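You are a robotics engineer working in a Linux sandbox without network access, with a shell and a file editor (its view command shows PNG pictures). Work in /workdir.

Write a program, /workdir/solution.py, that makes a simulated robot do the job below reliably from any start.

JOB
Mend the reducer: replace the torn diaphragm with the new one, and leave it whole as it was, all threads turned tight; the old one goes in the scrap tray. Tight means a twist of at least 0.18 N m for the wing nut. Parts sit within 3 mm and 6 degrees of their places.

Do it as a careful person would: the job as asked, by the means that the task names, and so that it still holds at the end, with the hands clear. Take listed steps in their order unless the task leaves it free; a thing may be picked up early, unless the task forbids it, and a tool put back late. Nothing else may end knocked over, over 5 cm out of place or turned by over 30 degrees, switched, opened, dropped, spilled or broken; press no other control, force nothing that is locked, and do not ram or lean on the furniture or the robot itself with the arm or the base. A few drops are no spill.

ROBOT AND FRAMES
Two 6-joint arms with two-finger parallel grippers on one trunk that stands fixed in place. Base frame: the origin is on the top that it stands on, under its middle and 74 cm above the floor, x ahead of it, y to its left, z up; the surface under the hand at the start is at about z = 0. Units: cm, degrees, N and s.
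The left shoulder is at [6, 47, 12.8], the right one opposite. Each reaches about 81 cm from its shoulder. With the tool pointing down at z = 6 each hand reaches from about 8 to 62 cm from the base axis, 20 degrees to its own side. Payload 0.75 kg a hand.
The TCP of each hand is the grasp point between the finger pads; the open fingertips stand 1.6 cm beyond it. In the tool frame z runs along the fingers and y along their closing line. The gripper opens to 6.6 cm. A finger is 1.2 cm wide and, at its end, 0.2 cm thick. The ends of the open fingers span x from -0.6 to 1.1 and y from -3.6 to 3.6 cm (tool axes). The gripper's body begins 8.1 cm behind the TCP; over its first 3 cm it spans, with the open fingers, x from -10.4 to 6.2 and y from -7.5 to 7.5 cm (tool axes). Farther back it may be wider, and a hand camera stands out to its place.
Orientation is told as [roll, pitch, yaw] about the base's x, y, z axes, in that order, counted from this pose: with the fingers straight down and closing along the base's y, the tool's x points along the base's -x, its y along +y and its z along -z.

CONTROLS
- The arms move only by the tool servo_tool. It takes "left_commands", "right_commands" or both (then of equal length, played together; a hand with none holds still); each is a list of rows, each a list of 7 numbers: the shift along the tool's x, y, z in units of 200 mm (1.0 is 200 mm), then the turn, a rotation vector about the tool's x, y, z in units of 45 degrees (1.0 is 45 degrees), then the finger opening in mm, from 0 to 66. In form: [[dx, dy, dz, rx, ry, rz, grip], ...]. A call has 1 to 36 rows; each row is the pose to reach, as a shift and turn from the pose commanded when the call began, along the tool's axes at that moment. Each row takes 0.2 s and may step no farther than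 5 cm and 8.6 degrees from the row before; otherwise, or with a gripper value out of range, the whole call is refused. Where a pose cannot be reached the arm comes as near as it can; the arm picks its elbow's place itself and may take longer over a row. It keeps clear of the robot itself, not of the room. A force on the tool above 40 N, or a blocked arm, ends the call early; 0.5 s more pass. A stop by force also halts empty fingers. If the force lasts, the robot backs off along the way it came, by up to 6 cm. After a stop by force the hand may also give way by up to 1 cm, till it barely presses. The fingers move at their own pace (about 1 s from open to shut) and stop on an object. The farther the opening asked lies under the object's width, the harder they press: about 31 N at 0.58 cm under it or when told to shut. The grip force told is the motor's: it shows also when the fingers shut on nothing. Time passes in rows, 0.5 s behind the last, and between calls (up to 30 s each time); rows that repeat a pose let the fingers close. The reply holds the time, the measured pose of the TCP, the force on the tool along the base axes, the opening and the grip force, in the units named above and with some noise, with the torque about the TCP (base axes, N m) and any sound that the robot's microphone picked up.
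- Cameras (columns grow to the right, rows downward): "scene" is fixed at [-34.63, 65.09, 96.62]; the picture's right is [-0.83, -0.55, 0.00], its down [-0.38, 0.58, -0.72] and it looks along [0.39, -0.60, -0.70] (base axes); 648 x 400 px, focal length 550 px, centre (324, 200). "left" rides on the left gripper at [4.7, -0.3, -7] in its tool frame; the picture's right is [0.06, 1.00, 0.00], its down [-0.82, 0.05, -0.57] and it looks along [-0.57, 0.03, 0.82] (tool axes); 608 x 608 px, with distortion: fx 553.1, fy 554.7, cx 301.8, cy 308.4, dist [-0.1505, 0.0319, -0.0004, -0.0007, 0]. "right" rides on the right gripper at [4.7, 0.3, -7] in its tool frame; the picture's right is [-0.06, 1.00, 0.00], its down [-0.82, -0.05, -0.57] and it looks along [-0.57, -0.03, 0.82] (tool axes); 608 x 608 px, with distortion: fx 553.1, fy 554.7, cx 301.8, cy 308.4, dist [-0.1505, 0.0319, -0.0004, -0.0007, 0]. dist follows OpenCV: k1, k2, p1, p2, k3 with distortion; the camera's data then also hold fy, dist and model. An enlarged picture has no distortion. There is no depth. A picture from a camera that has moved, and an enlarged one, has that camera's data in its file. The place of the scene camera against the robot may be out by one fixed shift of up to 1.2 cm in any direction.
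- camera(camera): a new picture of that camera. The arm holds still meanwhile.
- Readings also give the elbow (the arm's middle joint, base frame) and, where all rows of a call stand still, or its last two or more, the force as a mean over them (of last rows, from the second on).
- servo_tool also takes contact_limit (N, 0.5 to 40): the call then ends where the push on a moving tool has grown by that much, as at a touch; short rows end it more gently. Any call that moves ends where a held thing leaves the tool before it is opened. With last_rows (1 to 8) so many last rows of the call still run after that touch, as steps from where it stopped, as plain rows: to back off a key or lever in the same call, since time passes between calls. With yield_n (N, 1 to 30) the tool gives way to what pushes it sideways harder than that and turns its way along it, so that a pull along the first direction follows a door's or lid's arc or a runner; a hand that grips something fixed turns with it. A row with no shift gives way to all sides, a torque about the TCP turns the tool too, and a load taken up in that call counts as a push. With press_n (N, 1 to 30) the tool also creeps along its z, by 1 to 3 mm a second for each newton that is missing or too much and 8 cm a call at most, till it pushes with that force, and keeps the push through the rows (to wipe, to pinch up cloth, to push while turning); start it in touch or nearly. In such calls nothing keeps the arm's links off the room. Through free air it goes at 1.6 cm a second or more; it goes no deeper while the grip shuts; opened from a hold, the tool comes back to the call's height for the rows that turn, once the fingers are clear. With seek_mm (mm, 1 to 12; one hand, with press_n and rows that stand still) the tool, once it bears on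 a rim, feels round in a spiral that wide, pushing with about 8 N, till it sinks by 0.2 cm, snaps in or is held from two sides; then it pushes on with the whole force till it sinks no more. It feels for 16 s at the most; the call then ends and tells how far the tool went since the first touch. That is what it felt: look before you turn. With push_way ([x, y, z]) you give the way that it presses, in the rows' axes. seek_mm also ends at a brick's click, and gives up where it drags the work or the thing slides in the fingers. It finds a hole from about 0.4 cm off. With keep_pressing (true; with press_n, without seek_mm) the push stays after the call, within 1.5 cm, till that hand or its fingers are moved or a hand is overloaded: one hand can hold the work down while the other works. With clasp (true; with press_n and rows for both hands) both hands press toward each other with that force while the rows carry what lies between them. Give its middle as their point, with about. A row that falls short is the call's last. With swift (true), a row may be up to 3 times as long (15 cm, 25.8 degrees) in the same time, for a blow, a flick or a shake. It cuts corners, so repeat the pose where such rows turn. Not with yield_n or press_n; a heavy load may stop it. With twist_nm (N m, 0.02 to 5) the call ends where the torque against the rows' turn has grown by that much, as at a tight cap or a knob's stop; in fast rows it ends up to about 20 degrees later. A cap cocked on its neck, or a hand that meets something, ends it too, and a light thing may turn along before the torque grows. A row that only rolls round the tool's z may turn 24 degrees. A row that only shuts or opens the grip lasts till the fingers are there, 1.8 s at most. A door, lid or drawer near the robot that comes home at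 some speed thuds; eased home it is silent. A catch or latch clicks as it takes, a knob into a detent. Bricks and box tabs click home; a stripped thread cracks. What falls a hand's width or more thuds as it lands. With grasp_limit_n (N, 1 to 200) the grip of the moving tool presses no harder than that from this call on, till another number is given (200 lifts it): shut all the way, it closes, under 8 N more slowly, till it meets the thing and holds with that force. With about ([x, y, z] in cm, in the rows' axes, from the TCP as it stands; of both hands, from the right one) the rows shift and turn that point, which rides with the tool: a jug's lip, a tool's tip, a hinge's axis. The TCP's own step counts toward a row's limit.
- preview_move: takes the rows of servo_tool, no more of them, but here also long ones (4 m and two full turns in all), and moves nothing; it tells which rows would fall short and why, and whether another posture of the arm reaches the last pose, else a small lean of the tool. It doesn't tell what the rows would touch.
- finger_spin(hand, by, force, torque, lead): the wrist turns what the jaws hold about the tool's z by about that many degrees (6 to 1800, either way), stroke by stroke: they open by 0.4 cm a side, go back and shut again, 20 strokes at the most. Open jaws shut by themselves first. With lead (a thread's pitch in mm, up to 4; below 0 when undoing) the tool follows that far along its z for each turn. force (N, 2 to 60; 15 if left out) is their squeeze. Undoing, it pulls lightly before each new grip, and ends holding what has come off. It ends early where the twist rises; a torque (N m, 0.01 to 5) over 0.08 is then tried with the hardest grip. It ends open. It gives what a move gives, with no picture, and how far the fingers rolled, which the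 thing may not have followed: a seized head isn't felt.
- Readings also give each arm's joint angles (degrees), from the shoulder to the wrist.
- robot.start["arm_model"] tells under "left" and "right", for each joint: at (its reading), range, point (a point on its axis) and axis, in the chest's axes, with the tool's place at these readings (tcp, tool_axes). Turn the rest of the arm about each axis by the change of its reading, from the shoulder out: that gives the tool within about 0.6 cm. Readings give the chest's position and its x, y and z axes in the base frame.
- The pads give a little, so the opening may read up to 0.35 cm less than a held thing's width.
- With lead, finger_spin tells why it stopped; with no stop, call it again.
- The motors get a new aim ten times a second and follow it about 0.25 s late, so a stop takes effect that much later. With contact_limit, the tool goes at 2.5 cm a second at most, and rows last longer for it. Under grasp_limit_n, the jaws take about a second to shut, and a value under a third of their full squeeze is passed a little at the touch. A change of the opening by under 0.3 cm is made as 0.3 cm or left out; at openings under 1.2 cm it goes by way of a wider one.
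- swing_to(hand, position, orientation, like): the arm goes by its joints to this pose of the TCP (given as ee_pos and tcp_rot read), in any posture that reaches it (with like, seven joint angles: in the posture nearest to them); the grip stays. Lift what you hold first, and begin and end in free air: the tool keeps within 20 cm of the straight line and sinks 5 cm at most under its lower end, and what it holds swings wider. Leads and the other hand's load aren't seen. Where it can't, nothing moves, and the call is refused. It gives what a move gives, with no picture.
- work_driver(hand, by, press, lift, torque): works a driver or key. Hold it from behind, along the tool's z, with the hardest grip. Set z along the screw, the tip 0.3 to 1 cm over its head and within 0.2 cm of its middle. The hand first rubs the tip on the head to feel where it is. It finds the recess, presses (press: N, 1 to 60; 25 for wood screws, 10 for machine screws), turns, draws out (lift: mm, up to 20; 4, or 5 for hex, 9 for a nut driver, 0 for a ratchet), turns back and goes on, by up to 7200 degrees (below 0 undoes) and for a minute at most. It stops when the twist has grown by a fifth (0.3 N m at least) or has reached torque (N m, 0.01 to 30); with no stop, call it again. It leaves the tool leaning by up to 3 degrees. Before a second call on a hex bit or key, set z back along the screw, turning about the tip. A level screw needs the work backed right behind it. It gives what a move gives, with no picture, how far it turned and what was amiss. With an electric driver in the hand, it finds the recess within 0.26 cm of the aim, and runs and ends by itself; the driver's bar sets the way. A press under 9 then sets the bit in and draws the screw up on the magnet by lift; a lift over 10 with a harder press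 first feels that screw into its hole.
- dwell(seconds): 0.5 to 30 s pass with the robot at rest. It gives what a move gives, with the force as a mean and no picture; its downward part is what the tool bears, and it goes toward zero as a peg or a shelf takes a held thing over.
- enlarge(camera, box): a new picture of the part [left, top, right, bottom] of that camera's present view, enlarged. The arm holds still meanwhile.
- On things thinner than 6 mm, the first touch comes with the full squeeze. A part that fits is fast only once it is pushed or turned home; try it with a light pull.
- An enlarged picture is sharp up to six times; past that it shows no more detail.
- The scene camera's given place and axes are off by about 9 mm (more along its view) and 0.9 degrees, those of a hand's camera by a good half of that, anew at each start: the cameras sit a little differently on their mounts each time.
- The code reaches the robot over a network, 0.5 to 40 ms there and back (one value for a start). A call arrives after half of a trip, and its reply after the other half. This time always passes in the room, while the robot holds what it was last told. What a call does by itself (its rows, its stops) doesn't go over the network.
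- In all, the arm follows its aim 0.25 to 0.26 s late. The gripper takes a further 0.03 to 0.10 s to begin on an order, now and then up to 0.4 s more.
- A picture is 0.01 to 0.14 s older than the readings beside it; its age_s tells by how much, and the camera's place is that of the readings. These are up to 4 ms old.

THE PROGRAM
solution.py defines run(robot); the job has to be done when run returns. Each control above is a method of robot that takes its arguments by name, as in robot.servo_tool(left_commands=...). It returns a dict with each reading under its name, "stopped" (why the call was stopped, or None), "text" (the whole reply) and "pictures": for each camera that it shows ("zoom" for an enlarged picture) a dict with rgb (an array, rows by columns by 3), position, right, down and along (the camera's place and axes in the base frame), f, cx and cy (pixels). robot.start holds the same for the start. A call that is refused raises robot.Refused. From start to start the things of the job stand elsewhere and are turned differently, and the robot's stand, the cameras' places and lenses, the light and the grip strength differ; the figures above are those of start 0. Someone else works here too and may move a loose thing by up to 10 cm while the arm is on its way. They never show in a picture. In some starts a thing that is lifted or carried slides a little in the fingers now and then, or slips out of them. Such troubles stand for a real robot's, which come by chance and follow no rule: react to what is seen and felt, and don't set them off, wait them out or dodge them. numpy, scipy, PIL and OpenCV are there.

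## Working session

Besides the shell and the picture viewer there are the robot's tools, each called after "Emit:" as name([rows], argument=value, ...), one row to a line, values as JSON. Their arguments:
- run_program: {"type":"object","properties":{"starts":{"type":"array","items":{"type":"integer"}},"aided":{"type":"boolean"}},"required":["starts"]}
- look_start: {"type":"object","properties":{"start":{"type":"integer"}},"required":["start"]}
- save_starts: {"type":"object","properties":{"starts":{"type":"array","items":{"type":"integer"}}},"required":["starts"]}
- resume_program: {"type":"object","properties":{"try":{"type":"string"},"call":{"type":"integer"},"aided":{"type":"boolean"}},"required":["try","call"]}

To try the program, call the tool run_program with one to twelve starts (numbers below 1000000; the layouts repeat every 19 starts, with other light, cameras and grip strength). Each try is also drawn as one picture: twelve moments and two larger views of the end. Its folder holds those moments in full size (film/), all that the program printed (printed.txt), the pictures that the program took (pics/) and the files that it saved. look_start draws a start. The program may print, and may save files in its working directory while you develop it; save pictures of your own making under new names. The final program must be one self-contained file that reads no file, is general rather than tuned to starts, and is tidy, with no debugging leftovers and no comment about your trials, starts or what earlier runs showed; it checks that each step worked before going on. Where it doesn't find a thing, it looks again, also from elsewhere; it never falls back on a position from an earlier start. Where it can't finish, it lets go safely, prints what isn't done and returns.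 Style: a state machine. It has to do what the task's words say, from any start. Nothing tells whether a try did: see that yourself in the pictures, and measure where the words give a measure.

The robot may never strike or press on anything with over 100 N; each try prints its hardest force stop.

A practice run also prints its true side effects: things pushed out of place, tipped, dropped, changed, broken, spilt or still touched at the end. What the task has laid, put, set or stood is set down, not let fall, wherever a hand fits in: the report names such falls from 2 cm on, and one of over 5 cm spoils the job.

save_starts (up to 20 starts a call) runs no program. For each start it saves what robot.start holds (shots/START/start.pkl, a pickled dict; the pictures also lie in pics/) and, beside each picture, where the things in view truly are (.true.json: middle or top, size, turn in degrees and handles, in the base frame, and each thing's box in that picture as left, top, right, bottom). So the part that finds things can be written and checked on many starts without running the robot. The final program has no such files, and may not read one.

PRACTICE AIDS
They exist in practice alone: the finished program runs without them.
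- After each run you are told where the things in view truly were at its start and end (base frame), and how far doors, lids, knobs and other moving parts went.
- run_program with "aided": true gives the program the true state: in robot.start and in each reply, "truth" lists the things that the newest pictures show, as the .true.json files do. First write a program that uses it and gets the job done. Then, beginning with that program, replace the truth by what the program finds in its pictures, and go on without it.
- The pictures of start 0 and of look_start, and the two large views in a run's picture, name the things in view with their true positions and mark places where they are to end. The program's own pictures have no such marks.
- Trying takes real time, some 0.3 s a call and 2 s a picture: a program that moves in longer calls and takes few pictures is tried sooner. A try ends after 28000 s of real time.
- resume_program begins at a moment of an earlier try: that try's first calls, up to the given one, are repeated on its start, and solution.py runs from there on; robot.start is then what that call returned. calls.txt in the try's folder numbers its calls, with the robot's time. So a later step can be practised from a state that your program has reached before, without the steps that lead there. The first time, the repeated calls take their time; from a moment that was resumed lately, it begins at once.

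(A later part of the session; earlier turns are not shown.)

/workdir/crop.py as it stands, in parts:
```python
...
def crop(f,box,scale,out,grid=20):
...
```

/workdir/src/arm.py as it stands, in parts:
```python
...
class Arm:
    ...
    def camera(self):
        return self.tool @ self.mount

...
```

```bash
cd /workdir; cat src/job.py
```

```text
from world import *

# ---------------------------------------------------------------- the job

STROKE = 205.0      # degrees of one stroke on a nut: half a turn and the wings' play between the fingers
RUN_TIPS = 6.6      # the fingertips' height while they run a nut: opened there, they clear the dome


class Job:
    def __init__(self, robot):
        self.robot, self.bench = robot, Bench()
        self.left, self.right = self.arms = Arm(robot, "left"), Arm(robot, "right")

    # -- getting about

    def go(self, arm, goal, pace=2.5):
        stopped = arm.move(goal, pace)
        self.check_hold(arm)
        if stopped and "left the tool" not in stopped:
            raise Trouble(f"the {arm.side} hand: {stopped}")
        if stopped or norm(gap_between(goal, arm.tool)[:3]) > 1.5:
            if arm.move(goal, pace) or norm(gap_between(goal, arm.tool)[:3]) > 2.5:
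                raise Trouble(f"the {arm.side} hand doesn't get to its place")

    def travel(self, arm, goal):
        """Up, across and down again, no higher than the things on the way ask for."""
        start, thing = arm.tool, arm.held
        below, radius = (arm.hold[2, 3] + 1.2, thing.radius + 1.5) if thing else (TIP + 1.5, 5.0)
        height = self.bench.top_between(start, goal, max(radius, 4.0), thing) + below
        if apart(start, goal) < 1.0 and abs(wrap(heading(goal) - heading(start))) < 10:
            return self.go(arm, goal)
        if start[2, 3] < height - 0.4:
            self.go(arm, raised(start, height - start[2, 3]), 1.5)
        if goal[2, 3] < height - 0.4:
            self.go(arm, raised(goal, height - goal[2, 3]))
        self.go(arm, goal, 2.5 if goal[2, 3] >= height - 0.4 else 1.5)

    def park(self, arm):
        x, y = arm.base + (22, 3 * arm.sign)
        if norm(arm.tool[:2, 3] - (x, y)) > 3:
            self.travel(arm, down(x, y, 22, arm.bearing((x, y))))

    def call(self, arm):
        """Sends the other arm out of the way, and has this one learn its errors before its first work."""
        self.park(self.right if arm is self.left else self.left)
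        if len(arm.sightings) < 4:
            self.calibrate(arm)
        return arm

    def nearer(self, at):
        return self.call(min(self.arms, key=lambda arm: norm(at[:2, 3] - arm.base) + 4 * (arm is self.right)))

    # -- seeing

    def blockers(self, arm, skip=(), reducer=False):
        """What may hide things from the hand camera, in that camera's frame."""
        back, bench = inv(arm.camera), self.bench
        out = [(fingers(arm.gap + 0.1 * (arm.held is not None)), inv(arm.mount))]
        for thing in bench.things:
            if thing is arm.held and thing not in skip:
                out.append((thing.shape, inv(arm.mount) @ arm.hold))
            elif thing not in skip and thing.at is not None and thing is not bench.tray:
                out.append((thing.shape, back @ thing.at))
        return out + [(OPEN, back @ bench.reducer)] * reducer

    def sight(self, arm, view=None, wide=False):
        """The reducer's pose as this camera has it now, or None; a good view also goes into the calibration."""
        bench, view = self.bench, view or arm.look()
        closed = arm.held is not bench.cover and bench.cover.at[2, 3] > 4 and apart(bench.cover.at, bench.reducer) < 0.5
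        shape, blockers = CLOSED if closed else OPEN, self.blockers(arm, [bench.torn, bench.fresh, bench.cover][:2 + closed])
        guess = inv(arm.camera) @ bench.reducer
        if wide:
            guesses = [guess @ flat(0, 0, z, yaw) for yaw in range(-15, 16, 3) for z in (-1.2, 0, 1.2)]
            fit = view.search(shape, guesses, 150, [2, 2, 2, 5, 5, 8], blockers)
        else:
            fit = view.search(shape, [guess], 24, [0.3, 0.3, 0.3, 0.7, 0.7, 0.7], blockers, 2, 2)
        log('sight', arm.side, fit, pose_step(inv(bench.reducer) @ arm.camera @ fit.at)); dump(view, [(shape, fit.at)] + blockers, 'sight')
        if fit.score < 0.45 or fit.count < 150:
            return None
        if arm.held is not bench.cover:
            arm.sightings = arm.sightings[:5] + arm.sightings[5:][-9:]
            arm.sightings.append((arm.q, fit.at, softened(fit.info, 0.05, 0.15), bench.reducer))
            arm.calibrate()
        return arm.camera @ fit.at

    def calibrate(self, arm):
        bench = self.bench
        middle, bearing = apply(bench.reducer, (0, 0, 5)), arm.bearing(bench.reducer[:, 3])
        arm.grip = 66.0
        for change, distance in ((0, 26), (45, 19), (-45, 19), (90, 21), (-90, 21), (0, 17), (20, 30), (-20, 23)):
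            self.travel(arm, bench.viewpoint(arm, middle, distance, bearing + change))
            self.sight(arm, wide=len(arm.sightings) < 3)
            if len(arm.sightings) >= 6:
                break
        log('errors', arm.errors, arm.finger_fit)
        if len(arm.sightings) < 4 or arm.finger_fit is None:
            arm.sightings = []
            raise Trouble(f"the {arm.side} camera doesn't find the reducer")

    def spot(self, arm, thing, view, around, radius, level=True):
        """Looks for a thing within `radius` of a pose; notes and returns where it is, or None."""
        back = inv(arm.camera)
        steps = np.arange(-(radius // 4), radius // 4 + 1) * 4.0
        yaws = (0,) if thing.period is None or radius < 1 else range(0, thing.period, 12)
        guesses = [back @ pose((x, y, 0)) @ around @ flat(0, 0, 0, yaw) for x in steps for y in steps for yaw in yaws]
        guesses = [g for g in guesses if g[2, 3] > 3 and view.inside(view.project(g[None, :3, 3]), -60)[0]]
        if not guesses:
            return None
        window = min(radius, 2.6) * view.focal[0] / min(g[2, 3] for g in guesses)
        inside = apart(around, self.bench.reducer) < 7 and around[2, 3] > 4
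        blockers = self.blockers(arm, [thing], not inside)
        slack = [1, 1, 0.25, 1.5, 1.5, 10] if level else [1, 1, 0.5, 5, 5, 10]
        fit = view.search(thing.shape, guesses, window, slack, blockers, 2 if thing.radius < 2 or radius < 1 else 3)
        at = arm.camera @ fit.at
        log('spot', thing.name, fit, pose_step(at)); dump(view, [(thing.shape, fit.at)] + blockers, 'spot')
        if fit.score < 0.5 or fit.count < 50:
            return None
        if thing.period:
            at = at @ flat(0, 0, 0, thing.period * round(wrap(yaw_of(around) - yaw_of(at)) / thing.period))
        thing.at = at
        return at

    def find(self, arm, thing):
        """Finds a thing where it was last seen or, by wider and wider looks, near there."""
        last = upright(thing.at)
        near = 15 + 1.2 * thing.radius
        for distance, radius, change in ((near, 3, 0), (30, 12, 0), (30, 12, 120), (30, 12, -120)):
            arm.grip = 66.0
            self.travel(arm, self.bench.viewpoint(arm, last[:3, 3], distance, heading(arm.tool) + change))
            if self.spot(arm, thing, arm.look(), last, radius) is not None:
                return
        raise Trouble(f"the {thing.name} isn't found")

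    def measure_hold(self, arm, view=None):
        """Where the held thing sits in the fingers."""
        thing, view = arm.held, view or arm.look()
        guess = inv(arm.mount) @ arm.hold
        yaws = (0,) if thing.period is None else (0, -20, -10, 10, 20) if thing.radius < 2 else (0, -5, 5)
        blockers = self.blockers(arm, self.bench.things)
        fit = view.search(thing.shape, [guess @ flat(0, 0, z, yaw) for yaw in yaws for z in (0, -0.4)], 40,
                          [0.4, 0.4, 0.4, 5, 5, 10], blockers, 2)
        log('hold', thing.name, fit, pose_step(pose(axes=DOWN) @ arm.mount @ fit.at), arm.gap); dump(view, [(thing.shape, fit.at)] + blockers, 'hold')
        if fit.score < 0.4:
            raise Trouble(f"the {thing.name} isn't seen in the fingers")
        arm.hold = arm.mount @ fit.at

    # -- taking and setting down

    def check_hold(self, arm):
        thing = arm.held
        if thing is not None and arm.gap < thing.width - 0.55:
            thing.at, arm.held = upright(arm.tool @ arm.hold, 0.0), None
            raise Trouble(f"the {thing.name} slipped out of the fingers")

    def grasp_pose(self, thing, at, yaw, lean=0.0):
        """The tool's pose with its fingertips at the thing's place for them."""
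        tool = down(0, 0, 0, yaw, lean)
        return pose(apply(upright(at), (0, 0, thing.tips)) - apply(tool, (0, 0, TIP))) @ tool

    def plan_grasp(self, arm, thing, goal=None):
        """A yaw and lean that serve to take the thing and, if a goal is given, to set it down there."""
        if thing.period is None:
            ways = [(arm.bearing(thing.at[:, 3]) + change, lean) for change in range(-165, 166, 15) for lean in (0, 12, 24)]
        else:
            ways = [(yaw_of(thing.at) + thing.turned + change, 0) for change in (0, 180)]
        options = []
        for yaw, lean in ways:
            tools = [self.grasp_pose(thing, thing.at, yaw, lean)]
            tools.append(raised(tools[0], 3.5))
            if goal is not None:
                tools.append(self.grasp_pose(thing, goal, yaw + yaw_of(goal) - yaw_of(thing.at), lean))
                tools.append(raised(tools[2], 3.0))
            options.append((lean / 4 + abs(wrap(yaw - heading(arm.tool))) / 200, tools))
        tool = self.bench.choose(arm, options)[0]
        return heading(tool), np.degrees(np.arcsin(-tool[2, 0]))

    def lower(self, arm, goal, start=1.6, step=0.4):
        """Comes down onto a pose from just above it; tells how far short it stays."""
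        self.go(arm, raised(goal, start), 1.0)
        arm.settle(raised(goal, start), 0.2, 0.5)
        short = arm.descend(goal, step)
        self.check_hold(arm)
        return short

    def clamp(self, arm, thing):
        arm.relax()
        arm.set_grip(0)
        if abs(arm.gap - thing.width) > 0.35:
            raise Trouble(f"the fingers didn't shut on the {thing.name}")
        arm.held, arm.hold = thing, inv(arm.tool) @ thing.at

    def take(self, arm, thing, goal=None, lift=1.5):
        self.find(arm, thing)
        yaw, lean = self.plan_grasp(arm, thing, goal)
        arm.grip = 10 * (thing.width + 2.2)
        self.travel(arm, raised(self.grasp_pose(thing, thing.at, yaw, lean), 3.5))
        before = thing.at
        if self.spot(arm, thing, arm.look(), upright(before), 0.9) is None:
            raise Trouble(f"the {thing.name} is no longer where it was")
        if thing.period:
            yaw += wrap(yaw_of(thing.at) - yaw_of(before))
        tool = self.grasp_pose(thing, thing.at, yaw, lean)
        if self.lower(arm, tool, 1.9) > 0.35:
            raise Trouble(f"the fingers don't get down to the {thing.name}")
        self.clamp(arm, thing)
        self.go(arm, raised(tool, lift), 0.4)
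        self.measure_hold(arm)

    def release(self, arm, rise=3.5):
        """Opens the fingers and draws them straight up."""
        thing, tool = arm.held, arm.tool
        arm.relax()
        if thing is not None:
            thing.at = tool @ arm.hold
            arm.held = None
            arm.set_grip(thing.width + 1.0)
        self.go(arm, raised(tool, rise), 0.8)

    def tool_for(self, arm, at, yaw=None):
        """The tool's pose that brings the held thing to a pose; with a yaw for the tool, the thing's own is free."""
        tool = at @ inv(arm.hold)
        return tool if yaw is None else at @ flat(0, 0, 0, yaw - heading(tool)) @ inv(arm.hold)

    def set_down(self, arm, at, yaw):
        thing = arm.held
        self.travel(arm, raised(self.tool_for(arm, at, yaw), 1.8))
        self.measure_hold(arm)
        short = self.lower(arm, self.tool_for(arm, raised(at, -0.35), yaw)) - 0.35
        log('set down', thing.name, short, arm.force)
        if short > 0.5:
            raise Trouble(f"the {thing.name} meets something on its way down")
        self.release(arm)
        thing.at = upright(thing.at, at[2, 3])

    def put_aside(self, arm):
        tool = self.bench.free_spot(arm, arm.held, self.arms)
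        self.set_down(arm, flat(*tool[:2, 3]), heading(tool))

    # -- the nuts

    def stroke_range(self, arm, stud):
        """The yaws between which the hand turns over a stud."""
        bearing, (x, y) = arm.bearing(stud[:, 3]), stud[:2, 3]
        costs = {change: self.bench.risk(down(x, y, RUN_TIPS + TIP, bearing + change)) for change in range(-165, 166, 15)}
        low = min(range(-165, -74, 15), key=lambda low: sum(costs[low + k] for k in range(0, 241, 15)) + abs(low + 120) / 100)
        return bearing + low, bearing + low + 240

    def read_nut(self, arm, side):
        """Looks at a stud from above; returns its pose, and notes how its nut stands, if it has one."""
        bench, nut, view = self.bench, self.bench.nuts[side], arm.look()
        reducer = self.sight(arm, view)
        stud = upright(bench.stud(side, 0, reducer))
        back = inv(arm.camera) @ bench.stud(side, 0, reducer)
        blockers = self.blockers(arm, [nut], True)
        guesses = [back @ flat(0, 0, z, yaw) for z in (LUG_TOP, 5.9, THREAD_TOP) for yaw in range(0, 180, 12)]
        fit = view.search(NUT, guesses, 12, [0.06, 0.06, 0.4, 1, 1, 10], blockers, 2)
        seen = inv(back) @ fit.at
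        log('nut', side, fit, pose_step(seen)); dump(view, [(NUT, fit.at)] + blockers, 'nut')
        if fit.score < 0.45 or norm(seen[:2, 3]) > 0.25:
            raise Trouble("a wing nut isn't seen on its stud")
        nut.at = stud @ upright(seen)
        return stud

    def straddle(self, arm, side, way, tips):
        """Sets the open fingers down on both sides of a nut's hub, with room to turn it that way."""
        bench, nut = self.bench, self.bench.nuts[side]
        low, high = self.stroke_range(arm, bench.stud(side))
        x, y = bench.stud(side)[:2, 3]
        arm.grip = 22.0
        for _ in range(2):
            first = low + 5 if way > 0 else high - 185
            yaw = first + (yaw_of(nut.at) + 90 - first) % 180
            self.travel(arm, down(x, y, 8.6 + TIP, yaw))
            before, stud = yaw_of(nut.at), self.read_nut(arm, side)
            change = wrap(yaw_of(nut.at) - before, 180)
            if abs(change) < 12:
                break
        tool = stud @ down(0, 0, max(tips, nut.at[2, 3] - stud[2, 3] + nut.tips) + TIP, yaw + change - yaw_of(stud))
        if self.lower(arm, tool, 1.9) > 0.3:
            raise Trouble("the fingers don't get down beside a wing nut")
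        arm.relax()
        return stud, low, high

    def yaw_in(self, arm, low):
        return low + 120 + wrap(heading(arm.tool) - low - 120)

    def run_nut(self, arm, stud, low, high, way, strokes, **limit):
        """Turns a nut stroke by stroke between fingers that barely touch it; True if the twist ends that."""
        for _ in range(strokes):
            arm.set_grip(1.3)
            if arm.gap > 1.7:
                raise Trouble("the fingers shut on a wing nut's tips")
            end = high - 5 if way > 0 else low + 5
            stopped = arm.roll(end - self.yaw_in(arm, low), 7.0 if limit else 20.0, **limit)
            log('stroke', round(self.yaw_in(arm, low)), arm.tool[:3, 3], arm.reply[arm.side + '_wrist_torque'][2], arm.gap, stopped)
            if stopped and "left the tool" not in stopped:
                return True
            yaw = self.yaw_in(arm, low) - way * 22
            arm.set_grip(2.2)
            arm.roll(-way * 22)
            tool = stud @ down(0, 0, RUN_TIPS + TIP, yaw - yaw_of(stud))
            if not arm.settle(tool, 0.17, 0.2, 6) and arm.tool[2, 3] < tool[2, 3] - 0.25:
                raise Trouble("the hand doesn't keep its place over a wing nut")
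            if (yaw - way * 180 - low) * (high - yaw + way * 180) > 0:
                arm.set_grip(4.1)
                if arm.roll(-way * 180):
                    raise Trouble("the fingers meet something beside a wing nut")
        return False

    def nut_off(self, side):
        bench, nut = self.bench, self.bench.nuts[side]
        arm = self.nearer(bench.stud(side))
        stud, low, high = self.straddle(arm, side, 1, 0)
        if nut.at[2, 3] - stud[2, 3] < LUG_TOP + 0.15:
            arm.set_grip(0)
            arm.roll(50, 7.0)
        height = nut.at[2, 3] - stud[2, 3]
        self.run_nut(arm, stud, low, high, 1, 3 + int((THREAD_TOP - height) / 0.05))
        self.release(arm, 2.2)
        self.read_nut(arm, side)
        stud, low, high = self.straddle(arm, side, 1, 0)
        if nut.at[2, 3] - stud[2, 3] < THREAD_TOP - 0.1:
            raise Trouble("a wing nut is still on its thread")
        self.clamp(arm, nut)
        tool = arm.tool
        arm.move(raised(tool, 0.7), 0.2)
        log('pull', arm.tool[2, 3] - tool[2, 3], arm.force, arm.gap)
        if arm.tool[2, 3] < tool[2, 3] + 0.35:
            self.release(arm)
            raise Trouble("a wing nut doesn't come off")
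        self.go(arm, raised(tool, 2.0), 0.4)
        self.measure_hold(arm)
        self.put_aside(arm)

    def cover_off(self):
        cover = self.bench.cover
        arm = self.nearer(cover.at)
        self.take(arm, cover, lift=3.2)
        self.put_aside(arm)

    def torn_out(self):
        bench = self.bench
        arm = self.call(self.right)
        self.take(arm, bench.torn, lift=3.5)
        self.set_down(arm, raised(bench.tray.at, 0.4), arm.bearing(bench.tray.at[:, 3]))
```

```bash
cd /workdir; ls runs/019_start0 | head -80; cat runs/019_start0/printed.txt | cut -c1-260 | tail -80; tail -30 runs/019_start0/calls.txt | cut -c1-300
```

```text
calls.txt
d000_sight.jpg
d001_sight.jpg
d002_sight.jpg
d003_sight.jpg
d004_sight.jpg
d005_sight.jpg
d006_sight.jpg
d007_nut.jpg
d008_sight.jpg
d009_nut.jpg
d010_sight.jpg
d011_nut.jpg
film
film.png
pics
printed.txt
solution.py
[0] sight left 0.64/716 [ 0.6  -0.31  0.03 -0.25 -1.83 -1.93]
[1] sight left 0.57/961 [ 0.11  0.07 -0.07  0.32 -0.26  0.11]
[2] sight left 0.63/787 [-0.01 -0.07  0.04 -0.23 -0.06 -0.11]
[3] sight left 0.59/926 [ 0.04  0.04 -0.03  0.03 -0.09  0.11]
[4] sight left 0.58/914 [-0.08 -0.05  0.01 -0.05  0.11  0.08]
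[5] sight left 0.60/760 [-0.01 -0.02 -0.01  0.01 -0.04 -0.02]
[6] errors [-0.28 -0.25  0.21  1.49  0.22  1.58  0.22  0.02  0.04  0.1  -0.31 -0.22  0.85 -0.15 -0.18] 0.82/285
[6] sight left 0.58/686 [-0.   -0.02 -0.04 -0.08 -0.03  0.  ]
[7] nut 1 0.77/159 [ 0.01 -0.04  5.52  0.09 -0.21  0.1 ]
[8] stroke 37 [14.33 10.57  7.41] -0.02 1.38 None
[8] stroke 38 [14.41 10.82  8.28] -0.01 1.32 None
[8] stroke 38 [14.74 10.67  8.31] -0.08 1.40 None
[8] stroke 37 [14.62 10.76  8.42] -0.10 1.28 None
[8] stroke 38 [14.6  10.67  8.28] -0.01 1.36 None
[8] stroke 37 [14.47 10.59  8.33] 0.00 1.20 None
[8] stroke 37 [14.49 10.55  8.27] -0.07 1.36 None
[8] stroke 38 [14.67 10.73  8.5 ] -0.09 1.36 None
[8] stroke 37 [14.62 10.68  8.06] -0.07 1.22 None
[8] stroke 37 [14.49 10.62  8.35] -0.10 1.20 None
[8] stroke 38 [14.54 10.61  8.22] -0.02 1.36 None
[8] stroke 37 [14.38 10.53  8.36] 0.01 1.28 None
[8] stroke -113 [14.44 10.46  8.34] -0.04 1.36 stopped in row 3 (left hand): the held thing left the tool; the commanded pose is now the measured one
[8] stroke 37 [14.52 10.57  8.35] 0.00 1.28 stopped in row 9 (left hand): the held thing left the tool; the commanded pose is now the measured one
[8] stroke 38 [14.51 10.63  8.34] 0.01 1.38 None
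[8] stroke 37 [14.49 10.64  8.34] 0.02 1.28 None
[8] stroke 36 [12.19 10.69  8.14] -0.16 1.04 None
[8] sight left 0.53/550 [ 0.    0.03 -0.01  0.05 -0.14 -0.06]
[9] nut 1 0.70/194 [ -0.    -0.02   6.18   0.14   0.35 130.59]
[10] sight left 0.59/612 [-0.01  0.02 -0.01  0.06 -0.1  -0.02]
[11] nut 1 0.73/166 [ -0.05  -0.06   6.04  -0.06   0.39 130.14]
Traceback (most recent call last):
  File "solution.py", line 1099, in run
    j.nut_off(1); j.nut_off(-1)
    ~~~~~~~~~^^^
  File "solution.py", line 1043, in nut_off
    raise Trouble("a wing nut is still on its thread")
<run_path>.Trouble: a wing nut is still on its thread
131 211.3 s servo_tool
132 212.6 s servo_tool
133 213.5 s servo_tool
134 214.5 s servo_tool
135 215.8 s servo_tool
136 218.1 s servo_tool
137 219.6 s servo_tool
138 222.3 s servo_tool
139 228.2 s servo_tool
140 229.2 s servo_tool
141 230.3 s servo_tool
142 231.4 s servo_tool
143 232.3 s servo_tool
144 233.2 s servo_tool
145 234.9 s servo_tool
146 237.3 s servo_tool
147 238.6 s servo_tool
148 239.9 s servo_tool
149 239.9 s camera
150 241.4 s servo_tool
151 242.9 s servo_tool
152 244.0 s servo_tool
153 244.0 s camera
154 245.3 s servo_tool
155 246.2 s servo_tool
156 247.1 s servo_tool
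157 248.0 s servo_tool
158 248.9 s servo_tool
159 249.9 s servo_tool
160 251.2 s servo_tool
```

View /workdir/start0/pics/000_scene.png

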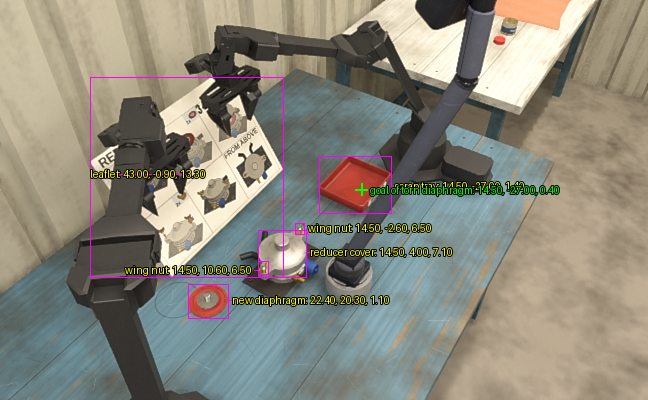

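View /workdir/runs/019_start0/film.png

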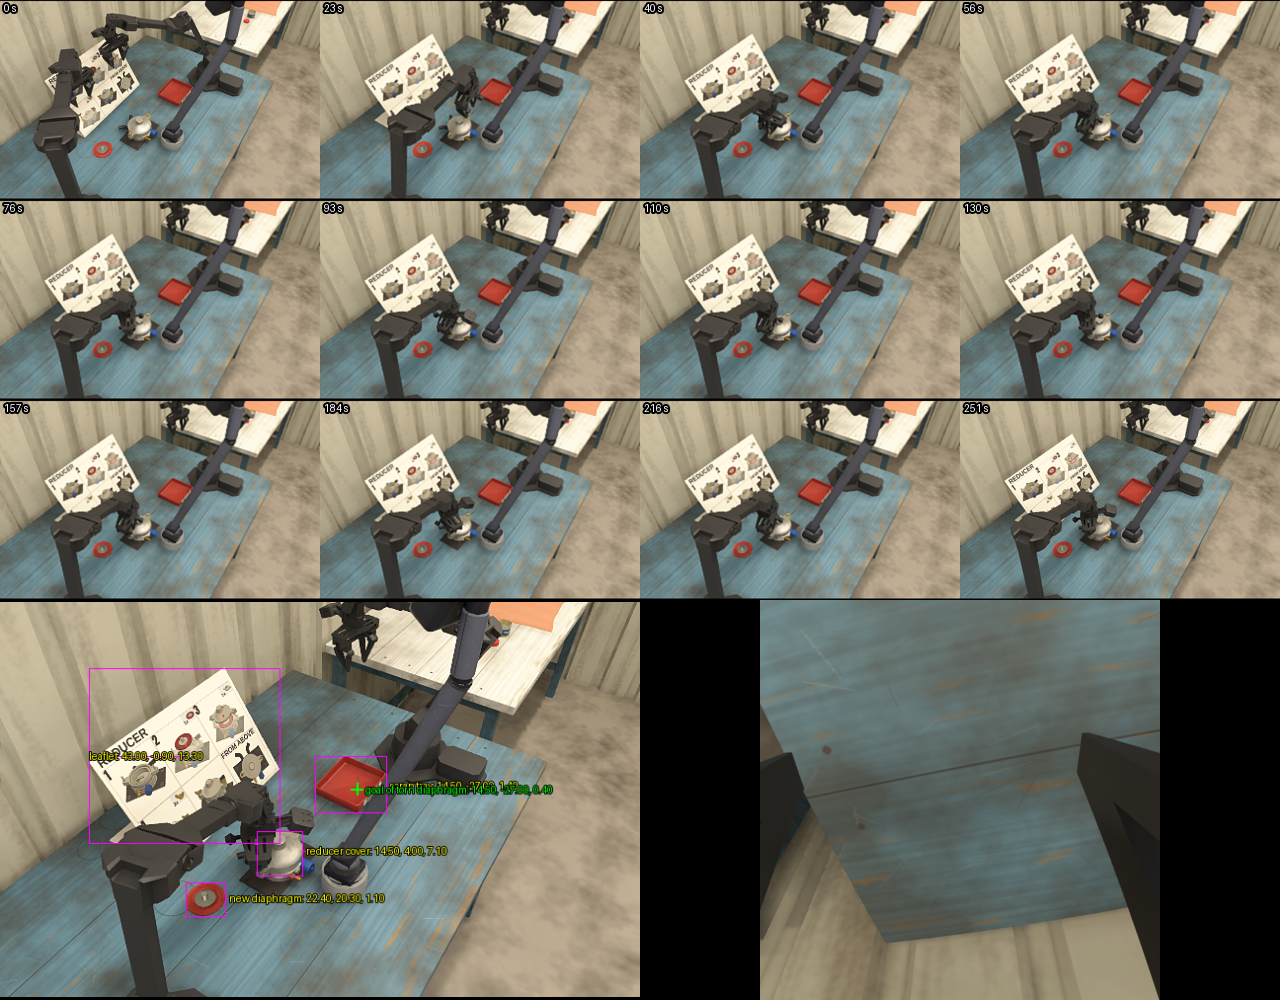

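```bash
cd /workdir; cat mont.py crop.py dev.py; python3 mont.py tmp/m.png 3 0.9 runs/019_start0/d007_nut.jpg runs/019_start0/d009_nut.jpg runs/019_start0/d011_nut.jpg
```

```text
import sys
from PIL import Image, ImageDraw
def mont(files,out,cols=2,scale=1.0):
    ims=[Image.open(f).convert('RGB') for f in files]
    if scale!=1: ims=[i.resize((int(i.width*scale),int(i.height*scale)),Image.LANCZOS) for i in ims]
    w=max(i.width for i in ims); h=max(i.height for i in ims)
    W=Image.new('RGB',(w*cols,h*((len(ims)+cols-1)//cols)))
    d=ImageDraw.Draw(W)
    for k,i in enumerate(ims):
        W.paste(i,((k%cols)*w,(k//cols)*h)); d.text(((k%cols)*w+3,(k//cols)*h+3),'/'.join(files[k].split('/')[-3:]),fill=(255,255,0))
    W.save(out)
if __name__=='__main__':
    mont(sys.argv[4:],sys.argv[1],int(sys.argv[2]),float(sys.argv[3]))
import sys
from PIL import Image, ImageDraw
def crop(f,box,scale,out,grid=20):
    im=Image.open(f).convert('RGB').crop(box); im=im.resize((int(im.width*scale),int(im.height*scale)),Image.BICUBIC)
    d=ImageDraw.Draw(im)
    if grid:
        for x in range((box[0]//grid+1)*grid,box[2],grid):
            X=(x-box[0]+.5)*scale; d.line([X,0,X,8],fill=(0,255,0)); d.text((X+2,8),str(x),fill=(0,255,0))
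            for y in range((box[1]//grid+1)*grid,box[3],grid):
                Y=(y-box[1]+.5)*scale; d.ellipse([X-1,Y-1,X+1,Y+1],fill=(0,255,0))
        for y in range((box[1]//grid+1)*grid,box[3],grid):
            Y=(y-box[1]+.5)*scale; d.text((2,Y-5),str(y),fill=(0,255,0))
    im.save(out)
if __name__=='__main__':
    crop(sys.argv[1],tuple(map(int,sys.argv[2:6])),float(sys.argv[6]),sys.argv[7],int(sys.argv[8]) if len(sys.argv)>8 else 20)
import sys; sys.path.insert(0,'/workdir/src')
from geom import *
import pickle, json
from PIL import Image, ImageDraw
from scipy.optimize import least_squares
def draw(view,items,scale=2,box=None,gap=3):
    box=box or (0,0,*view.size)
    im=Image.fromarray(view.rgb).crop(box); im=im.resize((int(im.width*scale),int(im.height*scale)),Image.BICUBIC); d=ImageDraw.Draw(im)
    cols=[(0,255,0),(255,0,255),(0,255,255),(255,255,0),(255,0,0),(0,0,255)]
    for k,(sh,at) in enumerate(items):
        if not hasattr(sh,'corners'): continue
        _,px,_=view.edges(sh,at,[it for j,it in enumerate(items) if j!=k],gap)
        for u,v in (px-box[:2]+.5)*scale: d.rectangle([u-.5,v-.5,u+.5,v+.5],fill=cols[k%6])
    return im
def sheet(ims,out,cols=2):
    w=max(i.width for i in ims); h=max(i.height for i in ims)
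    W=Image.new('RGB',(w*cols,h*((len(ims)+cols-1)//cols)))
    for k,i in enumerate(ims): W.paste(i,((k%cols)*w,(k//cols)*h))
    W.save(out)
def loadpic(f):
    p=json.load(open(f+'.json')); p['rgb']=np.asarray(Image.open(f+'.png').convert('RGB')); return p
def bundle(make,P,free,data,iters=4,verbose=True,reach=(5,3,2,2)):
    """make(P)->(drawn,plain); data: list of [view,at,blockers]"""
    for it in range(iters):
        sh=Shape(*make(P)); cor=[]
        for v,at,bl in data:
            pts,px,n=v.edges(sh,at,bl); e,t=sh.last
            off,s=v.nearest_edges(px,n,reach[min(it,len(reach)-1)])
            cor.append((sh.ends[e],t,px+off[:,None]*n,n,s))
        x0=np.r_[[P[k] for k in free],np.zeros(6*len(data))]
        def res(x):
            Q=dict(P); Q.update(zip(free,x)); C=np.vstack(make(Q)[0]); out=[(x[:len(free)]-x0[:len(free)])*2, x[len(free):]*0.05]
            for k,((v,at,bl),(e,t,g,n,s)) in enumerate(zip(data,cor)):
                p=C[e[:,0]]*(1-t[:,None])+C[e[:,1]]*t[:,None]
                out.append(s*((v.project(apply(at@step_pose(x[len(free)+6*k:][:6]),p))-g)*n).sum(1))
            return np.concatenate(out)
        s=least_squares(res,x0,loss='cauchy',f_scale=0.7,max_nfev=12)
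        P.update(zip(free,s.x))
        for k,d in enumerate(data): d[1]=d[1]@step_pose(s.x[len(free)+6*k:][:6])
        if verbose: print(it,'median',np.median(np.abs(s.fun)).round(3),{k:round(float(P[k]),3) for k in free})
    return P
```

View /workdir/tmp/m.png

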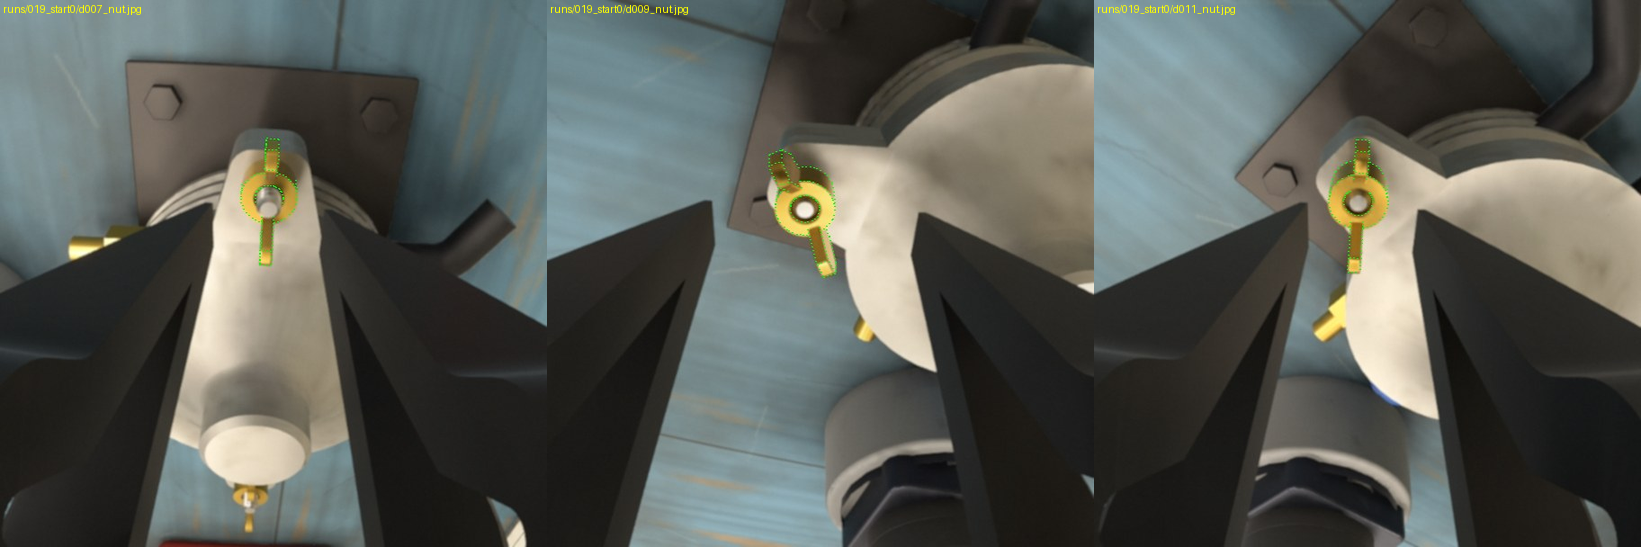

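```bash
cd /workdir; sed -n 100,140p runs/019_start0/calls.txt | tr '\n' ';'; cat > solution.py <<'E'
import numpy as np
from PIL import Image
def run(robot):
    def show(tag,r):
        print(tag,r['left_ee_pos'],r['left_tcp_rot'],r['left_finger_gap'],r['left_finger_force'],r['left_contact_force'],r['left_wrist_torque'],r['stopped'], r['left_joint angles'])
        robot.camera(camera='left')
    show('start',robot.start)
    show('grip',robot.servo_tool(left_commands=[[0,0,0,0,0,0,13]]*3))
    for k in range(5):
        show('roll',robot.servo_tool(left_commands=[[0,0,0,0,0,-20/45,13],[0,0,0,0,0,-40/45,13]]))
E
```

```text
100 160.4 s servo_tool;101 163.2 s servo_tool;102 164.6 s servo_tool;103 165.5 s servo_tool;104 166.4 s servo_tool;105 167.7 s servo_tool;106 170.0 s servo_tool;107 171.5 s servo_tool;108 174.2 s servo_tool;109 175.6 s servo_tool;110 176.6 s servo_tool;111 177.5 s servo_tool;112 178.8 s servo_tool;113 181.1 s servo_tool;114 182.7 s servo_tool;115 184.2 s servo_tool;116 185.5 s servo_tool;117 186.4 s servo_tool;118 187.8 s servo_tool;119 190.5 s servo_tool;120 191.8 s servo_tool;121 192.9 s servo_tool;122 194.3 s servo_tool;123 196.6 s servo_tool;124 198.1 s servo_tool;125 201.0 s servo_tool;126 202.3 s servo_tool;127 203.2 s servo_tool;128 204.8 s servo_tool;129 207.1 s servo_tool;130 208.6 s servo_tool;131 211.3 s servo_tool;132 212.6 s servo_tool;133 213.5 s servo_tool;134 214.5 s servo_tool;135 215.8 s servo_tool;136 218.1 s servo_tool;137 219.6 s servo_tool;138 222.3 s servo_tool;139 228.2 s servo_tool;140 229.2 s servo_tool;
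```

Emit:
resume_program(try="019_start0", call=134)

```text
start 0: the program ran to its end; ended at 220 s after 13 calls; force stops 0; side effects: gr nut0 is still touched; picture: runs/020_start0/film.png
truly, at the start (base frame, cm): new diaphragm middle [22.4, 20.3, 1.1], turned 78.0 degrees; reducer cover middle [14.5, 4.0, 7.1], turned -90.0 degrees; wing nut middle [14.5, 10.6, 6.5], turned -90.0 degrees; wing nut middle [14.5, -2.6, 6.5], turned -90.0 degrees; scrap top [14.5, -27.0, 0.4], turned -90.0 degrees; leaflet middle [43.0, -0.9, 13.3], turned -89.0 degrees; scrap tray middle [14.5, -27.0, 1.4], turned -90.0 degrees
truly, at the end (base frame, cm): new diaphragm middle [22.4, 20.3, 1.1], turned 78.0 degrees; reducer cover middle [14.5, 4.0, 7.1], turned -90.0 degrees; wing nut middle [14.5, 10.6, 7.1], turned 46.0 degrees; wing nut middle [14.5, -2.6, 6.4], turned -90.0 degrees; scrap top [14.5, -27.0, 0.4], turned -90.0 degrees; leaflet middle [43.0, -0.9, 13.3], turned -89.0 degrees; scrap tray middle [14.5, -27.0, 1.4], turned -90.0 degrees
start [14.6, 10.4, 8.17] [-0.1, -1.4, 13.2] 2.18 0.1 [-0.4, 0.6, 2.8] [0.27, 0.03, 0.02] None [77.5, 9.2, 0.0, 107.2, -1.6, 63.5, 91.4]
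grip [14.6, 10.44, 8.13] [0.0, -1.2, 13.2] 1.36 1.8 [-0.8, 1.3, 3.7] [0.19, 0.02, 0.03] None [77.4, 9.2, 0.0, 107.2, -1.3, 63.5, 91.2]
roll [14.64, 10.51, 8.04] [-0.6, -1.0, 52.3] 1.38 2.0 [-0.2, -0.5, 2.9] [0.15, 0.02, -0.03] None [77.3, 9.3, 0.0, 107.3, -1.2, 63.6, 130.0]
roll [14.51, 10.61, 8.0] [-1.2, -0.9, 89.2] 1.8 25.0 [-3.7, 8.6, 5.0] [0.03, -0.16, -0.92] None [77.5, 9.3, 0.0, 107.3, -1.5, 63.9, 167.4]
roll [14.49, 10.6, 8.0] [-1.2, -0.8, 90.7] 1.86 27.1 [-2.4, 4.6, 5.8] [0.34, -0.07, -1.61] None [77.5, 9.3, 0.0, 107.3, -1.5, 63.9, 168.8]
roll [14.49, 10.6, 8.0] [-1.2, -0.8, 90.9] 1.88 27.0 [-2.4, 4.2, 7.4] [0.3, -0.01, -1.65] None [77.5, 9.3, 0.0, 107.3, -1.4, 63.9, 169.0]
roll [14.49, 10.6, 8.0] [-1.1, -0.8, 91.0] 1.88 27.2 [-3.3, 3.1, 8.1] [0.31, -0.02, -1.65] None [77.5, 9.3, 0.0, 107.3, -1.4, 63.9, 169.1]
```

```bash
cd /workdir; ls runs/020_start0/pics; python3 - <<'E'
from PIL import Image
import glob
fs=sorted(glob.glob('runs/020_start0/pics/*left.png'))
fs=fs[-7:]
W=Image.new('RGB',(4*420,2*420))
for k,f in enumerate(fs):
    W.paste(Image.open(f).crop((170,150,450,430)).resize((420,420),Image.BICUBIC),((k%4)*420,(k//4)*420))
W.save('tmp/m.png'); print(fs)
E
```

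```text
165_left.json
165_left.png
168_left.json
168_left.png
170_left.json
170_left.png
172_left.json
172_left.png
174_left.json
174_left.png
176_left.json
176_left.png
178_left.json
178_left.png
['runs/020_start0/pics/165_left.png', 'runs/020_start0/pics/168_left.png', 'runs/020_start0/pics/170_left.png', 'runs/020_start0/pics/172_left.png', 'runs/020_start0/pics/174_left.png', 'runs/020_start0/pics/176_left.png', 'runs/020_start0/pics/178_left.png']
```

View /workdir/tmp/m.png

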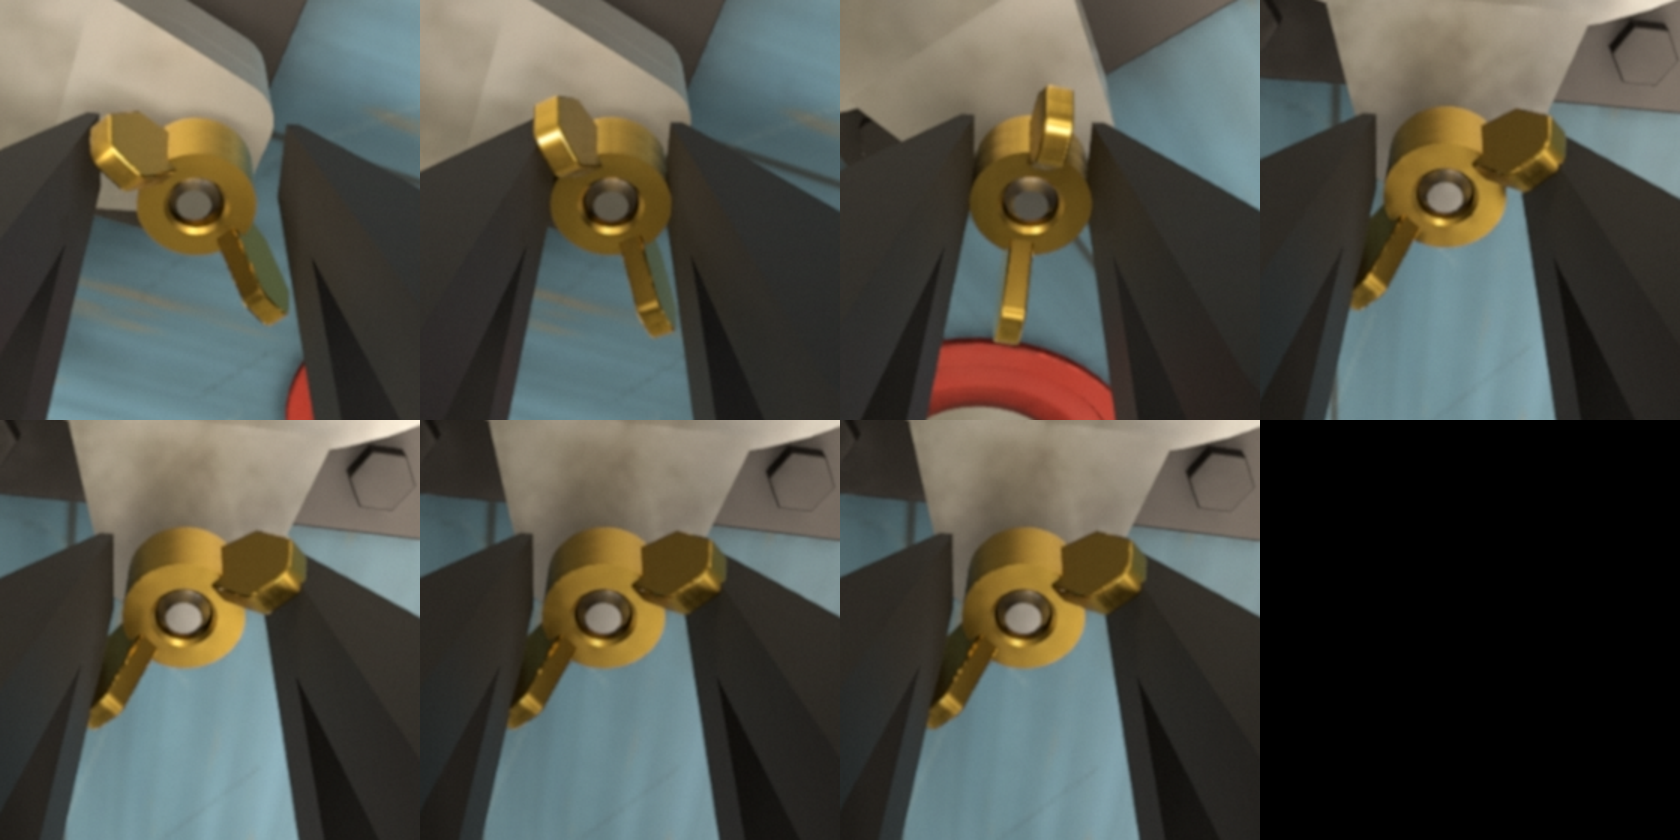

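```bash
cd /workdir; cat > solution.py <<'E'
import numpy as np
def run(robot):
    def show(tag,r,pic=False):
        print(tag,r['left_ee_pos'],r['left_tcp_rot'],r['left_finger_gap'],r['left_finger_force'],r['left_contact_force'],r['left_wrist_torque'],r['stopped'], r.get('sound'))
        if 'click' in r['text'] or 'sound' in r['text']: print(r['text'][-200:])
        if pic:
            t=robot.camera(camera='left').get('truth',[])
            print([(x['centre'],x['yaw'],x['tilt']) for x in t if x['name']=='wing nut'])
    show('start',robot.start,True)
    show('grip',robot.servo_tool(left_commands=[[0,0,0,0,0,0,0]]*3),True)
    for k in range(5):
        show('pull',robot.servo_tool(left_commands=[[0,0,-0.3/20,0,0,0,0]]*2),True)
E
```

```text
(no output)
```

Emit:
resume_program(try="019_start0", call=134, aided=true)

```text
start 0: the program ran to its end; ended at 220 s after 13 calls; force stops 0; side effects: gr nut0 is still touched; picture: runs/021_start0/film.png
truly, at the start (base frame, cm): new diaphragm middle [22.4, 20.3, 1.1], turned 78.0 degrees; reducer cover middle [14.5, 4.0, 7.1], turned -90.0 degrees; wing nut middle [14.5, 10.6, 6.5], turned -90.0 degrees; wing nut middle [14.5, -2.6, 6.5], turned -90.0 degrees; scrap top [14.5, -27.0, 0.4], turned -90.0 degrees; leaflet middle [43.0, -0.9, 13.3], turned -89.0 degrees; scrap tray middle [14.5, -27.0, 1.4], turned -90.0 degrees
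truly, at the end (base frame, cm): new diaphragm middle [22.4, 20.3, 1.1], turned 78.0 degrees; reducer cover middle [14.5, 4.0, 7.1], turned -90.0 degrees; wing nut middle [14.5, 10.6, 7.1], turned 39.0 degrees; wing nut middle [14.5, -2.6, 6.4], turned -90.0 degrees; scrap top [14.5, -27.0, 0.4], turned -90.0 degrees; leaflet middle [43.0, -0.9, 13.3], turned -89.0 degrees; scrap tray middle [14.5, -27.0, 1.4], turned -90.0 degrees
start [14.6, 10.4, 8.17] [-0.1, -1.4, 13.2] 2.18 0.1 [-0.4, 0.6, 2.8] [0.27, 0.03, 0.02] None None
[([14.5, 10.6, 7.1], 60.0, 0), ([14.5, -2.6, 6.4], -90.0, 0)]
grip [14.61, 10.48, 8.14] [0.0, -1.3, 13.2] 1.2 31.2 [-0.8, 2.0, 7.7] [0.16, -0.01, 0.04] None None
[([14.5, 10.6, 7.0], 40.0, 0), ([14.5, -2.6, 6.4], -90.0, 0)]
pull [14.61, 10.48, 8.14] [0.0, -1.2, 13.2] 1.2 30.7 [-2.4, 3.6, 0.4] [-0.17, -0.14, 0.01] None None
[([14.5, 10.6, 7.1], 40.0, 0), ([14.5, -2.6, 6.4], -90.0, 0)]
pull [14.61, 10.48, 8.15] [0.0, -1.2, 13.2] 1.2 31.0 [-1.4, 3.2, -9.2] [-0.3, -0.12, -0.01] None None
[([14.5, 10.6, 7.1], 40.0, 0), ([14.5, -2.6, 6.4], -90.0, 0)]
pull [14.62, 10.48, 8.15] [0.2, -1.1, 13.2] 1.2 31.1 [-1.6, 0.1, -13.6] [-0.4, -0.16, 0.02] None None
[([14.5, 10.6, 7.1], 40.0, 0), ([14.5, -2.6, 6.4], -90.0, 0)]
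pull [14.62, 10.46, 8.23] [0.4, -1.1, 13.3] 1.2 31.1 [-0.9, -3.1, -19.1] [-0.43, -0.12, 0.05] None None
[([14.5, 10.6, 7.1], 40.0, 0), ([14.5, -2.6, 6.4], -90.0, 0)]
pull [14.6, 10.45, 8.39] [0.6, -1.0, 13.3] 1.2 31.0 [0.2, -3.0, -19.3] [-0.47, -0.14, 0.0] None None
[([14.5, 10.6, 7.1], 39.0, 0), ([14.5, -2.6, 6.4], -90.0, 0)]
```

```bash
cd /workdir; cat > solution.py <<'E'
import numpy as np
def run(robot):
    def show(tag,r,pic=False):
        s=''
        if pic:
            t=robot.camera(camera='left').get('truth',[])
            s=[(x['centre'],x['yaw'],x['tilt']) for x in t if x['name']=='wing nut'][:1]
        print(tag,r['left_ee_pos'],r['left_tcp_rot'][2],r['left_finger_gap'],r['left_contact_force'],r['left_wrist_torque'][2],r['stopped'],s)
        if 'click' in r['text'] or 'sound' in r['text']: print(r['text'][-200:])
    def roll(a,g,**k):
        n=int(np.ceil(abs(a)/8))
        return robot.servo_tool(left_commands=[[0,0,0,0,0,-a/45*(i+1)/n,g] for i in range(n)],**k)
    show('grip',robot.servo_tool(left_commands=[[0,0,0,0,0,0,0]]*3),True)
    show('ccw',roll(30,0,twist_nm=0.2),True)
    for k in range(4): show('cw',roll(-45,0,twist_nm=0.2),True)
    for k in range(5): show('ccw',roll(45,0,twist_nm=0.2),True)
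    for k in range(3):
        show('pull',robot.servo_tool(left_commands=[[0,0,-0.3/20,0,0,0,0]]*2),True)
E
```

```text
(no output)
```

Emit:
resume_program(try="019_start0", call=134, aided=true)

```text
start 0: the program ran to its end; ended at 235 s after 28 calls; force stops 0; side effects: gr nut0 is still touched; picture: runs/022_start0/film.png
truly, at the start (base frame, cm): new diaphragm middle [22.4, 20.3, 1.1], turned 78.0 degrees; reducer cover middle [14.5, 4.0, 7.1], turned -90.0 degrees; wing nut middle [14.5, 10.6, 6.5], turned -90.0 degrees; wing nut middle [14.5, -2.6, 6.5], turned -90.0 degrees; scrap top [14.5, -27.0, 0.4], turned -90.0 degrees; leaflet middle [43.0, -0.9, 13.3], turned -89.0 degrees; scrap tray middle [14.5, -27.0, 1.4], turned -90.0 degrees
truly, at the end (base frame, cm): new diaphragm middle [22.4, 20.3, 1.1], turned 78.0 degrees; reducer cover middle [14.5, 4.0, 7.1], turned -90.0 degrees; wing nut middle [14.5, 10.7, 7.3], turned 93.0 degrees; wing nut middle [14.5, -2.6, 6.4], turned -90.0 degrees; scrap top [14.5, -27.0, 0.4], turned -90.0 degrees; leaflet middle [43.0, -0.9, 13.3], turned -89.0 degrees; scrap tray middle [14.5, -27.0, 1.4], turned -90.0 degrees
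grip [14.61, 10.47, 8.14] 13.2 1.2 [-0.1, 1.1, 7.4] 0.02 None [([14.5, 10.6, 7.0], 40.0, 0)]
ccw [14.41, 10.38, 8.13] 25.5 1.2 [-0.7, -2.3, 2.8] 0.04 stopped in row 4 (left hand): the torque grew by the amount asked; the commanded pose is now the measured one [([14.5, 10.6, 7.1], 44.0, 0)]
cw [14.39, 10.55, 8.12] -19.2 1.2 [-1.9, 5.3, -2.7] 0.06 None [([14.5, 10.6, 7.0], 1.0, 0)]
cw [14.5, 10.65, 8.1] -64.3 1.2 [-0.2, -0.4, 7.3] 0.08 None [([14.5, 10.6, 7.0], -42.0, 0)]
cw [14.67, 10.65, 8.1] -109.3 1.2 [0.0, 5.9, -4.6] 0.06 None [([14.5, 10.6, 7.0], -86.0, 0)]
cw [14.81, 10.57, 8.09] -154.1 1.2 [2.0, -1.1, -1.3] 0.05 None [([14.5, 10.6, 7.0], -131.0, 0)]
ccw [14.68, 10.66, 8.11] -110.4 1.2 [0.9, 1.6, 7.7] -0.09 None [([14.5, 10.6, 7.0], -87.0, 0)]
ccw [14.52, 10.62, 8.1] -65.2 1.2 [-0.9, 3.2, 0.5] -0.04 None [([14.5, 10.6, 7.0], -42.0, 0)]
ccw [14.41, 10.52, 8.11] -20.3 1.2 [-0.4, 1.5, -0.9] -0.07 None [([14.5, 10.6, 7.0], 3.0, 0)]
ccw [14.43, 10.42, 8.13] 24.7 1.2 [-1.7, -0.7, -0.2] 0.0 None [([14.5, 10.6, 7.1], 48.0, 0)]
ccw [14.52, 10.3, 8.16] 69.8 1.2 [1.5, -4.1, -1.6] 0.0 None [([14.5, 10.6, 7.1], 93.0, 0)]
pull [14.52, 10.3, 8.17] 69.8 1.2 [1.2, -3.3, -4.1] 0.01 None [([14.5, 10.6, 7.1], 93.0, 0)]
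pull [14.54, 10.33, 8.32] 69.8 1.2 [0.3, -3.1, -6.0] 0.0 None [([14.5, 10.7, 7.3], 93.0, 0)]
pull [14.54, 10.32, 8.42] 69.9 1.2 [0.2, -4.0, -7.7] -0.04 None [([14.5, 10.7, 7.3], 93.0, 0)]
```

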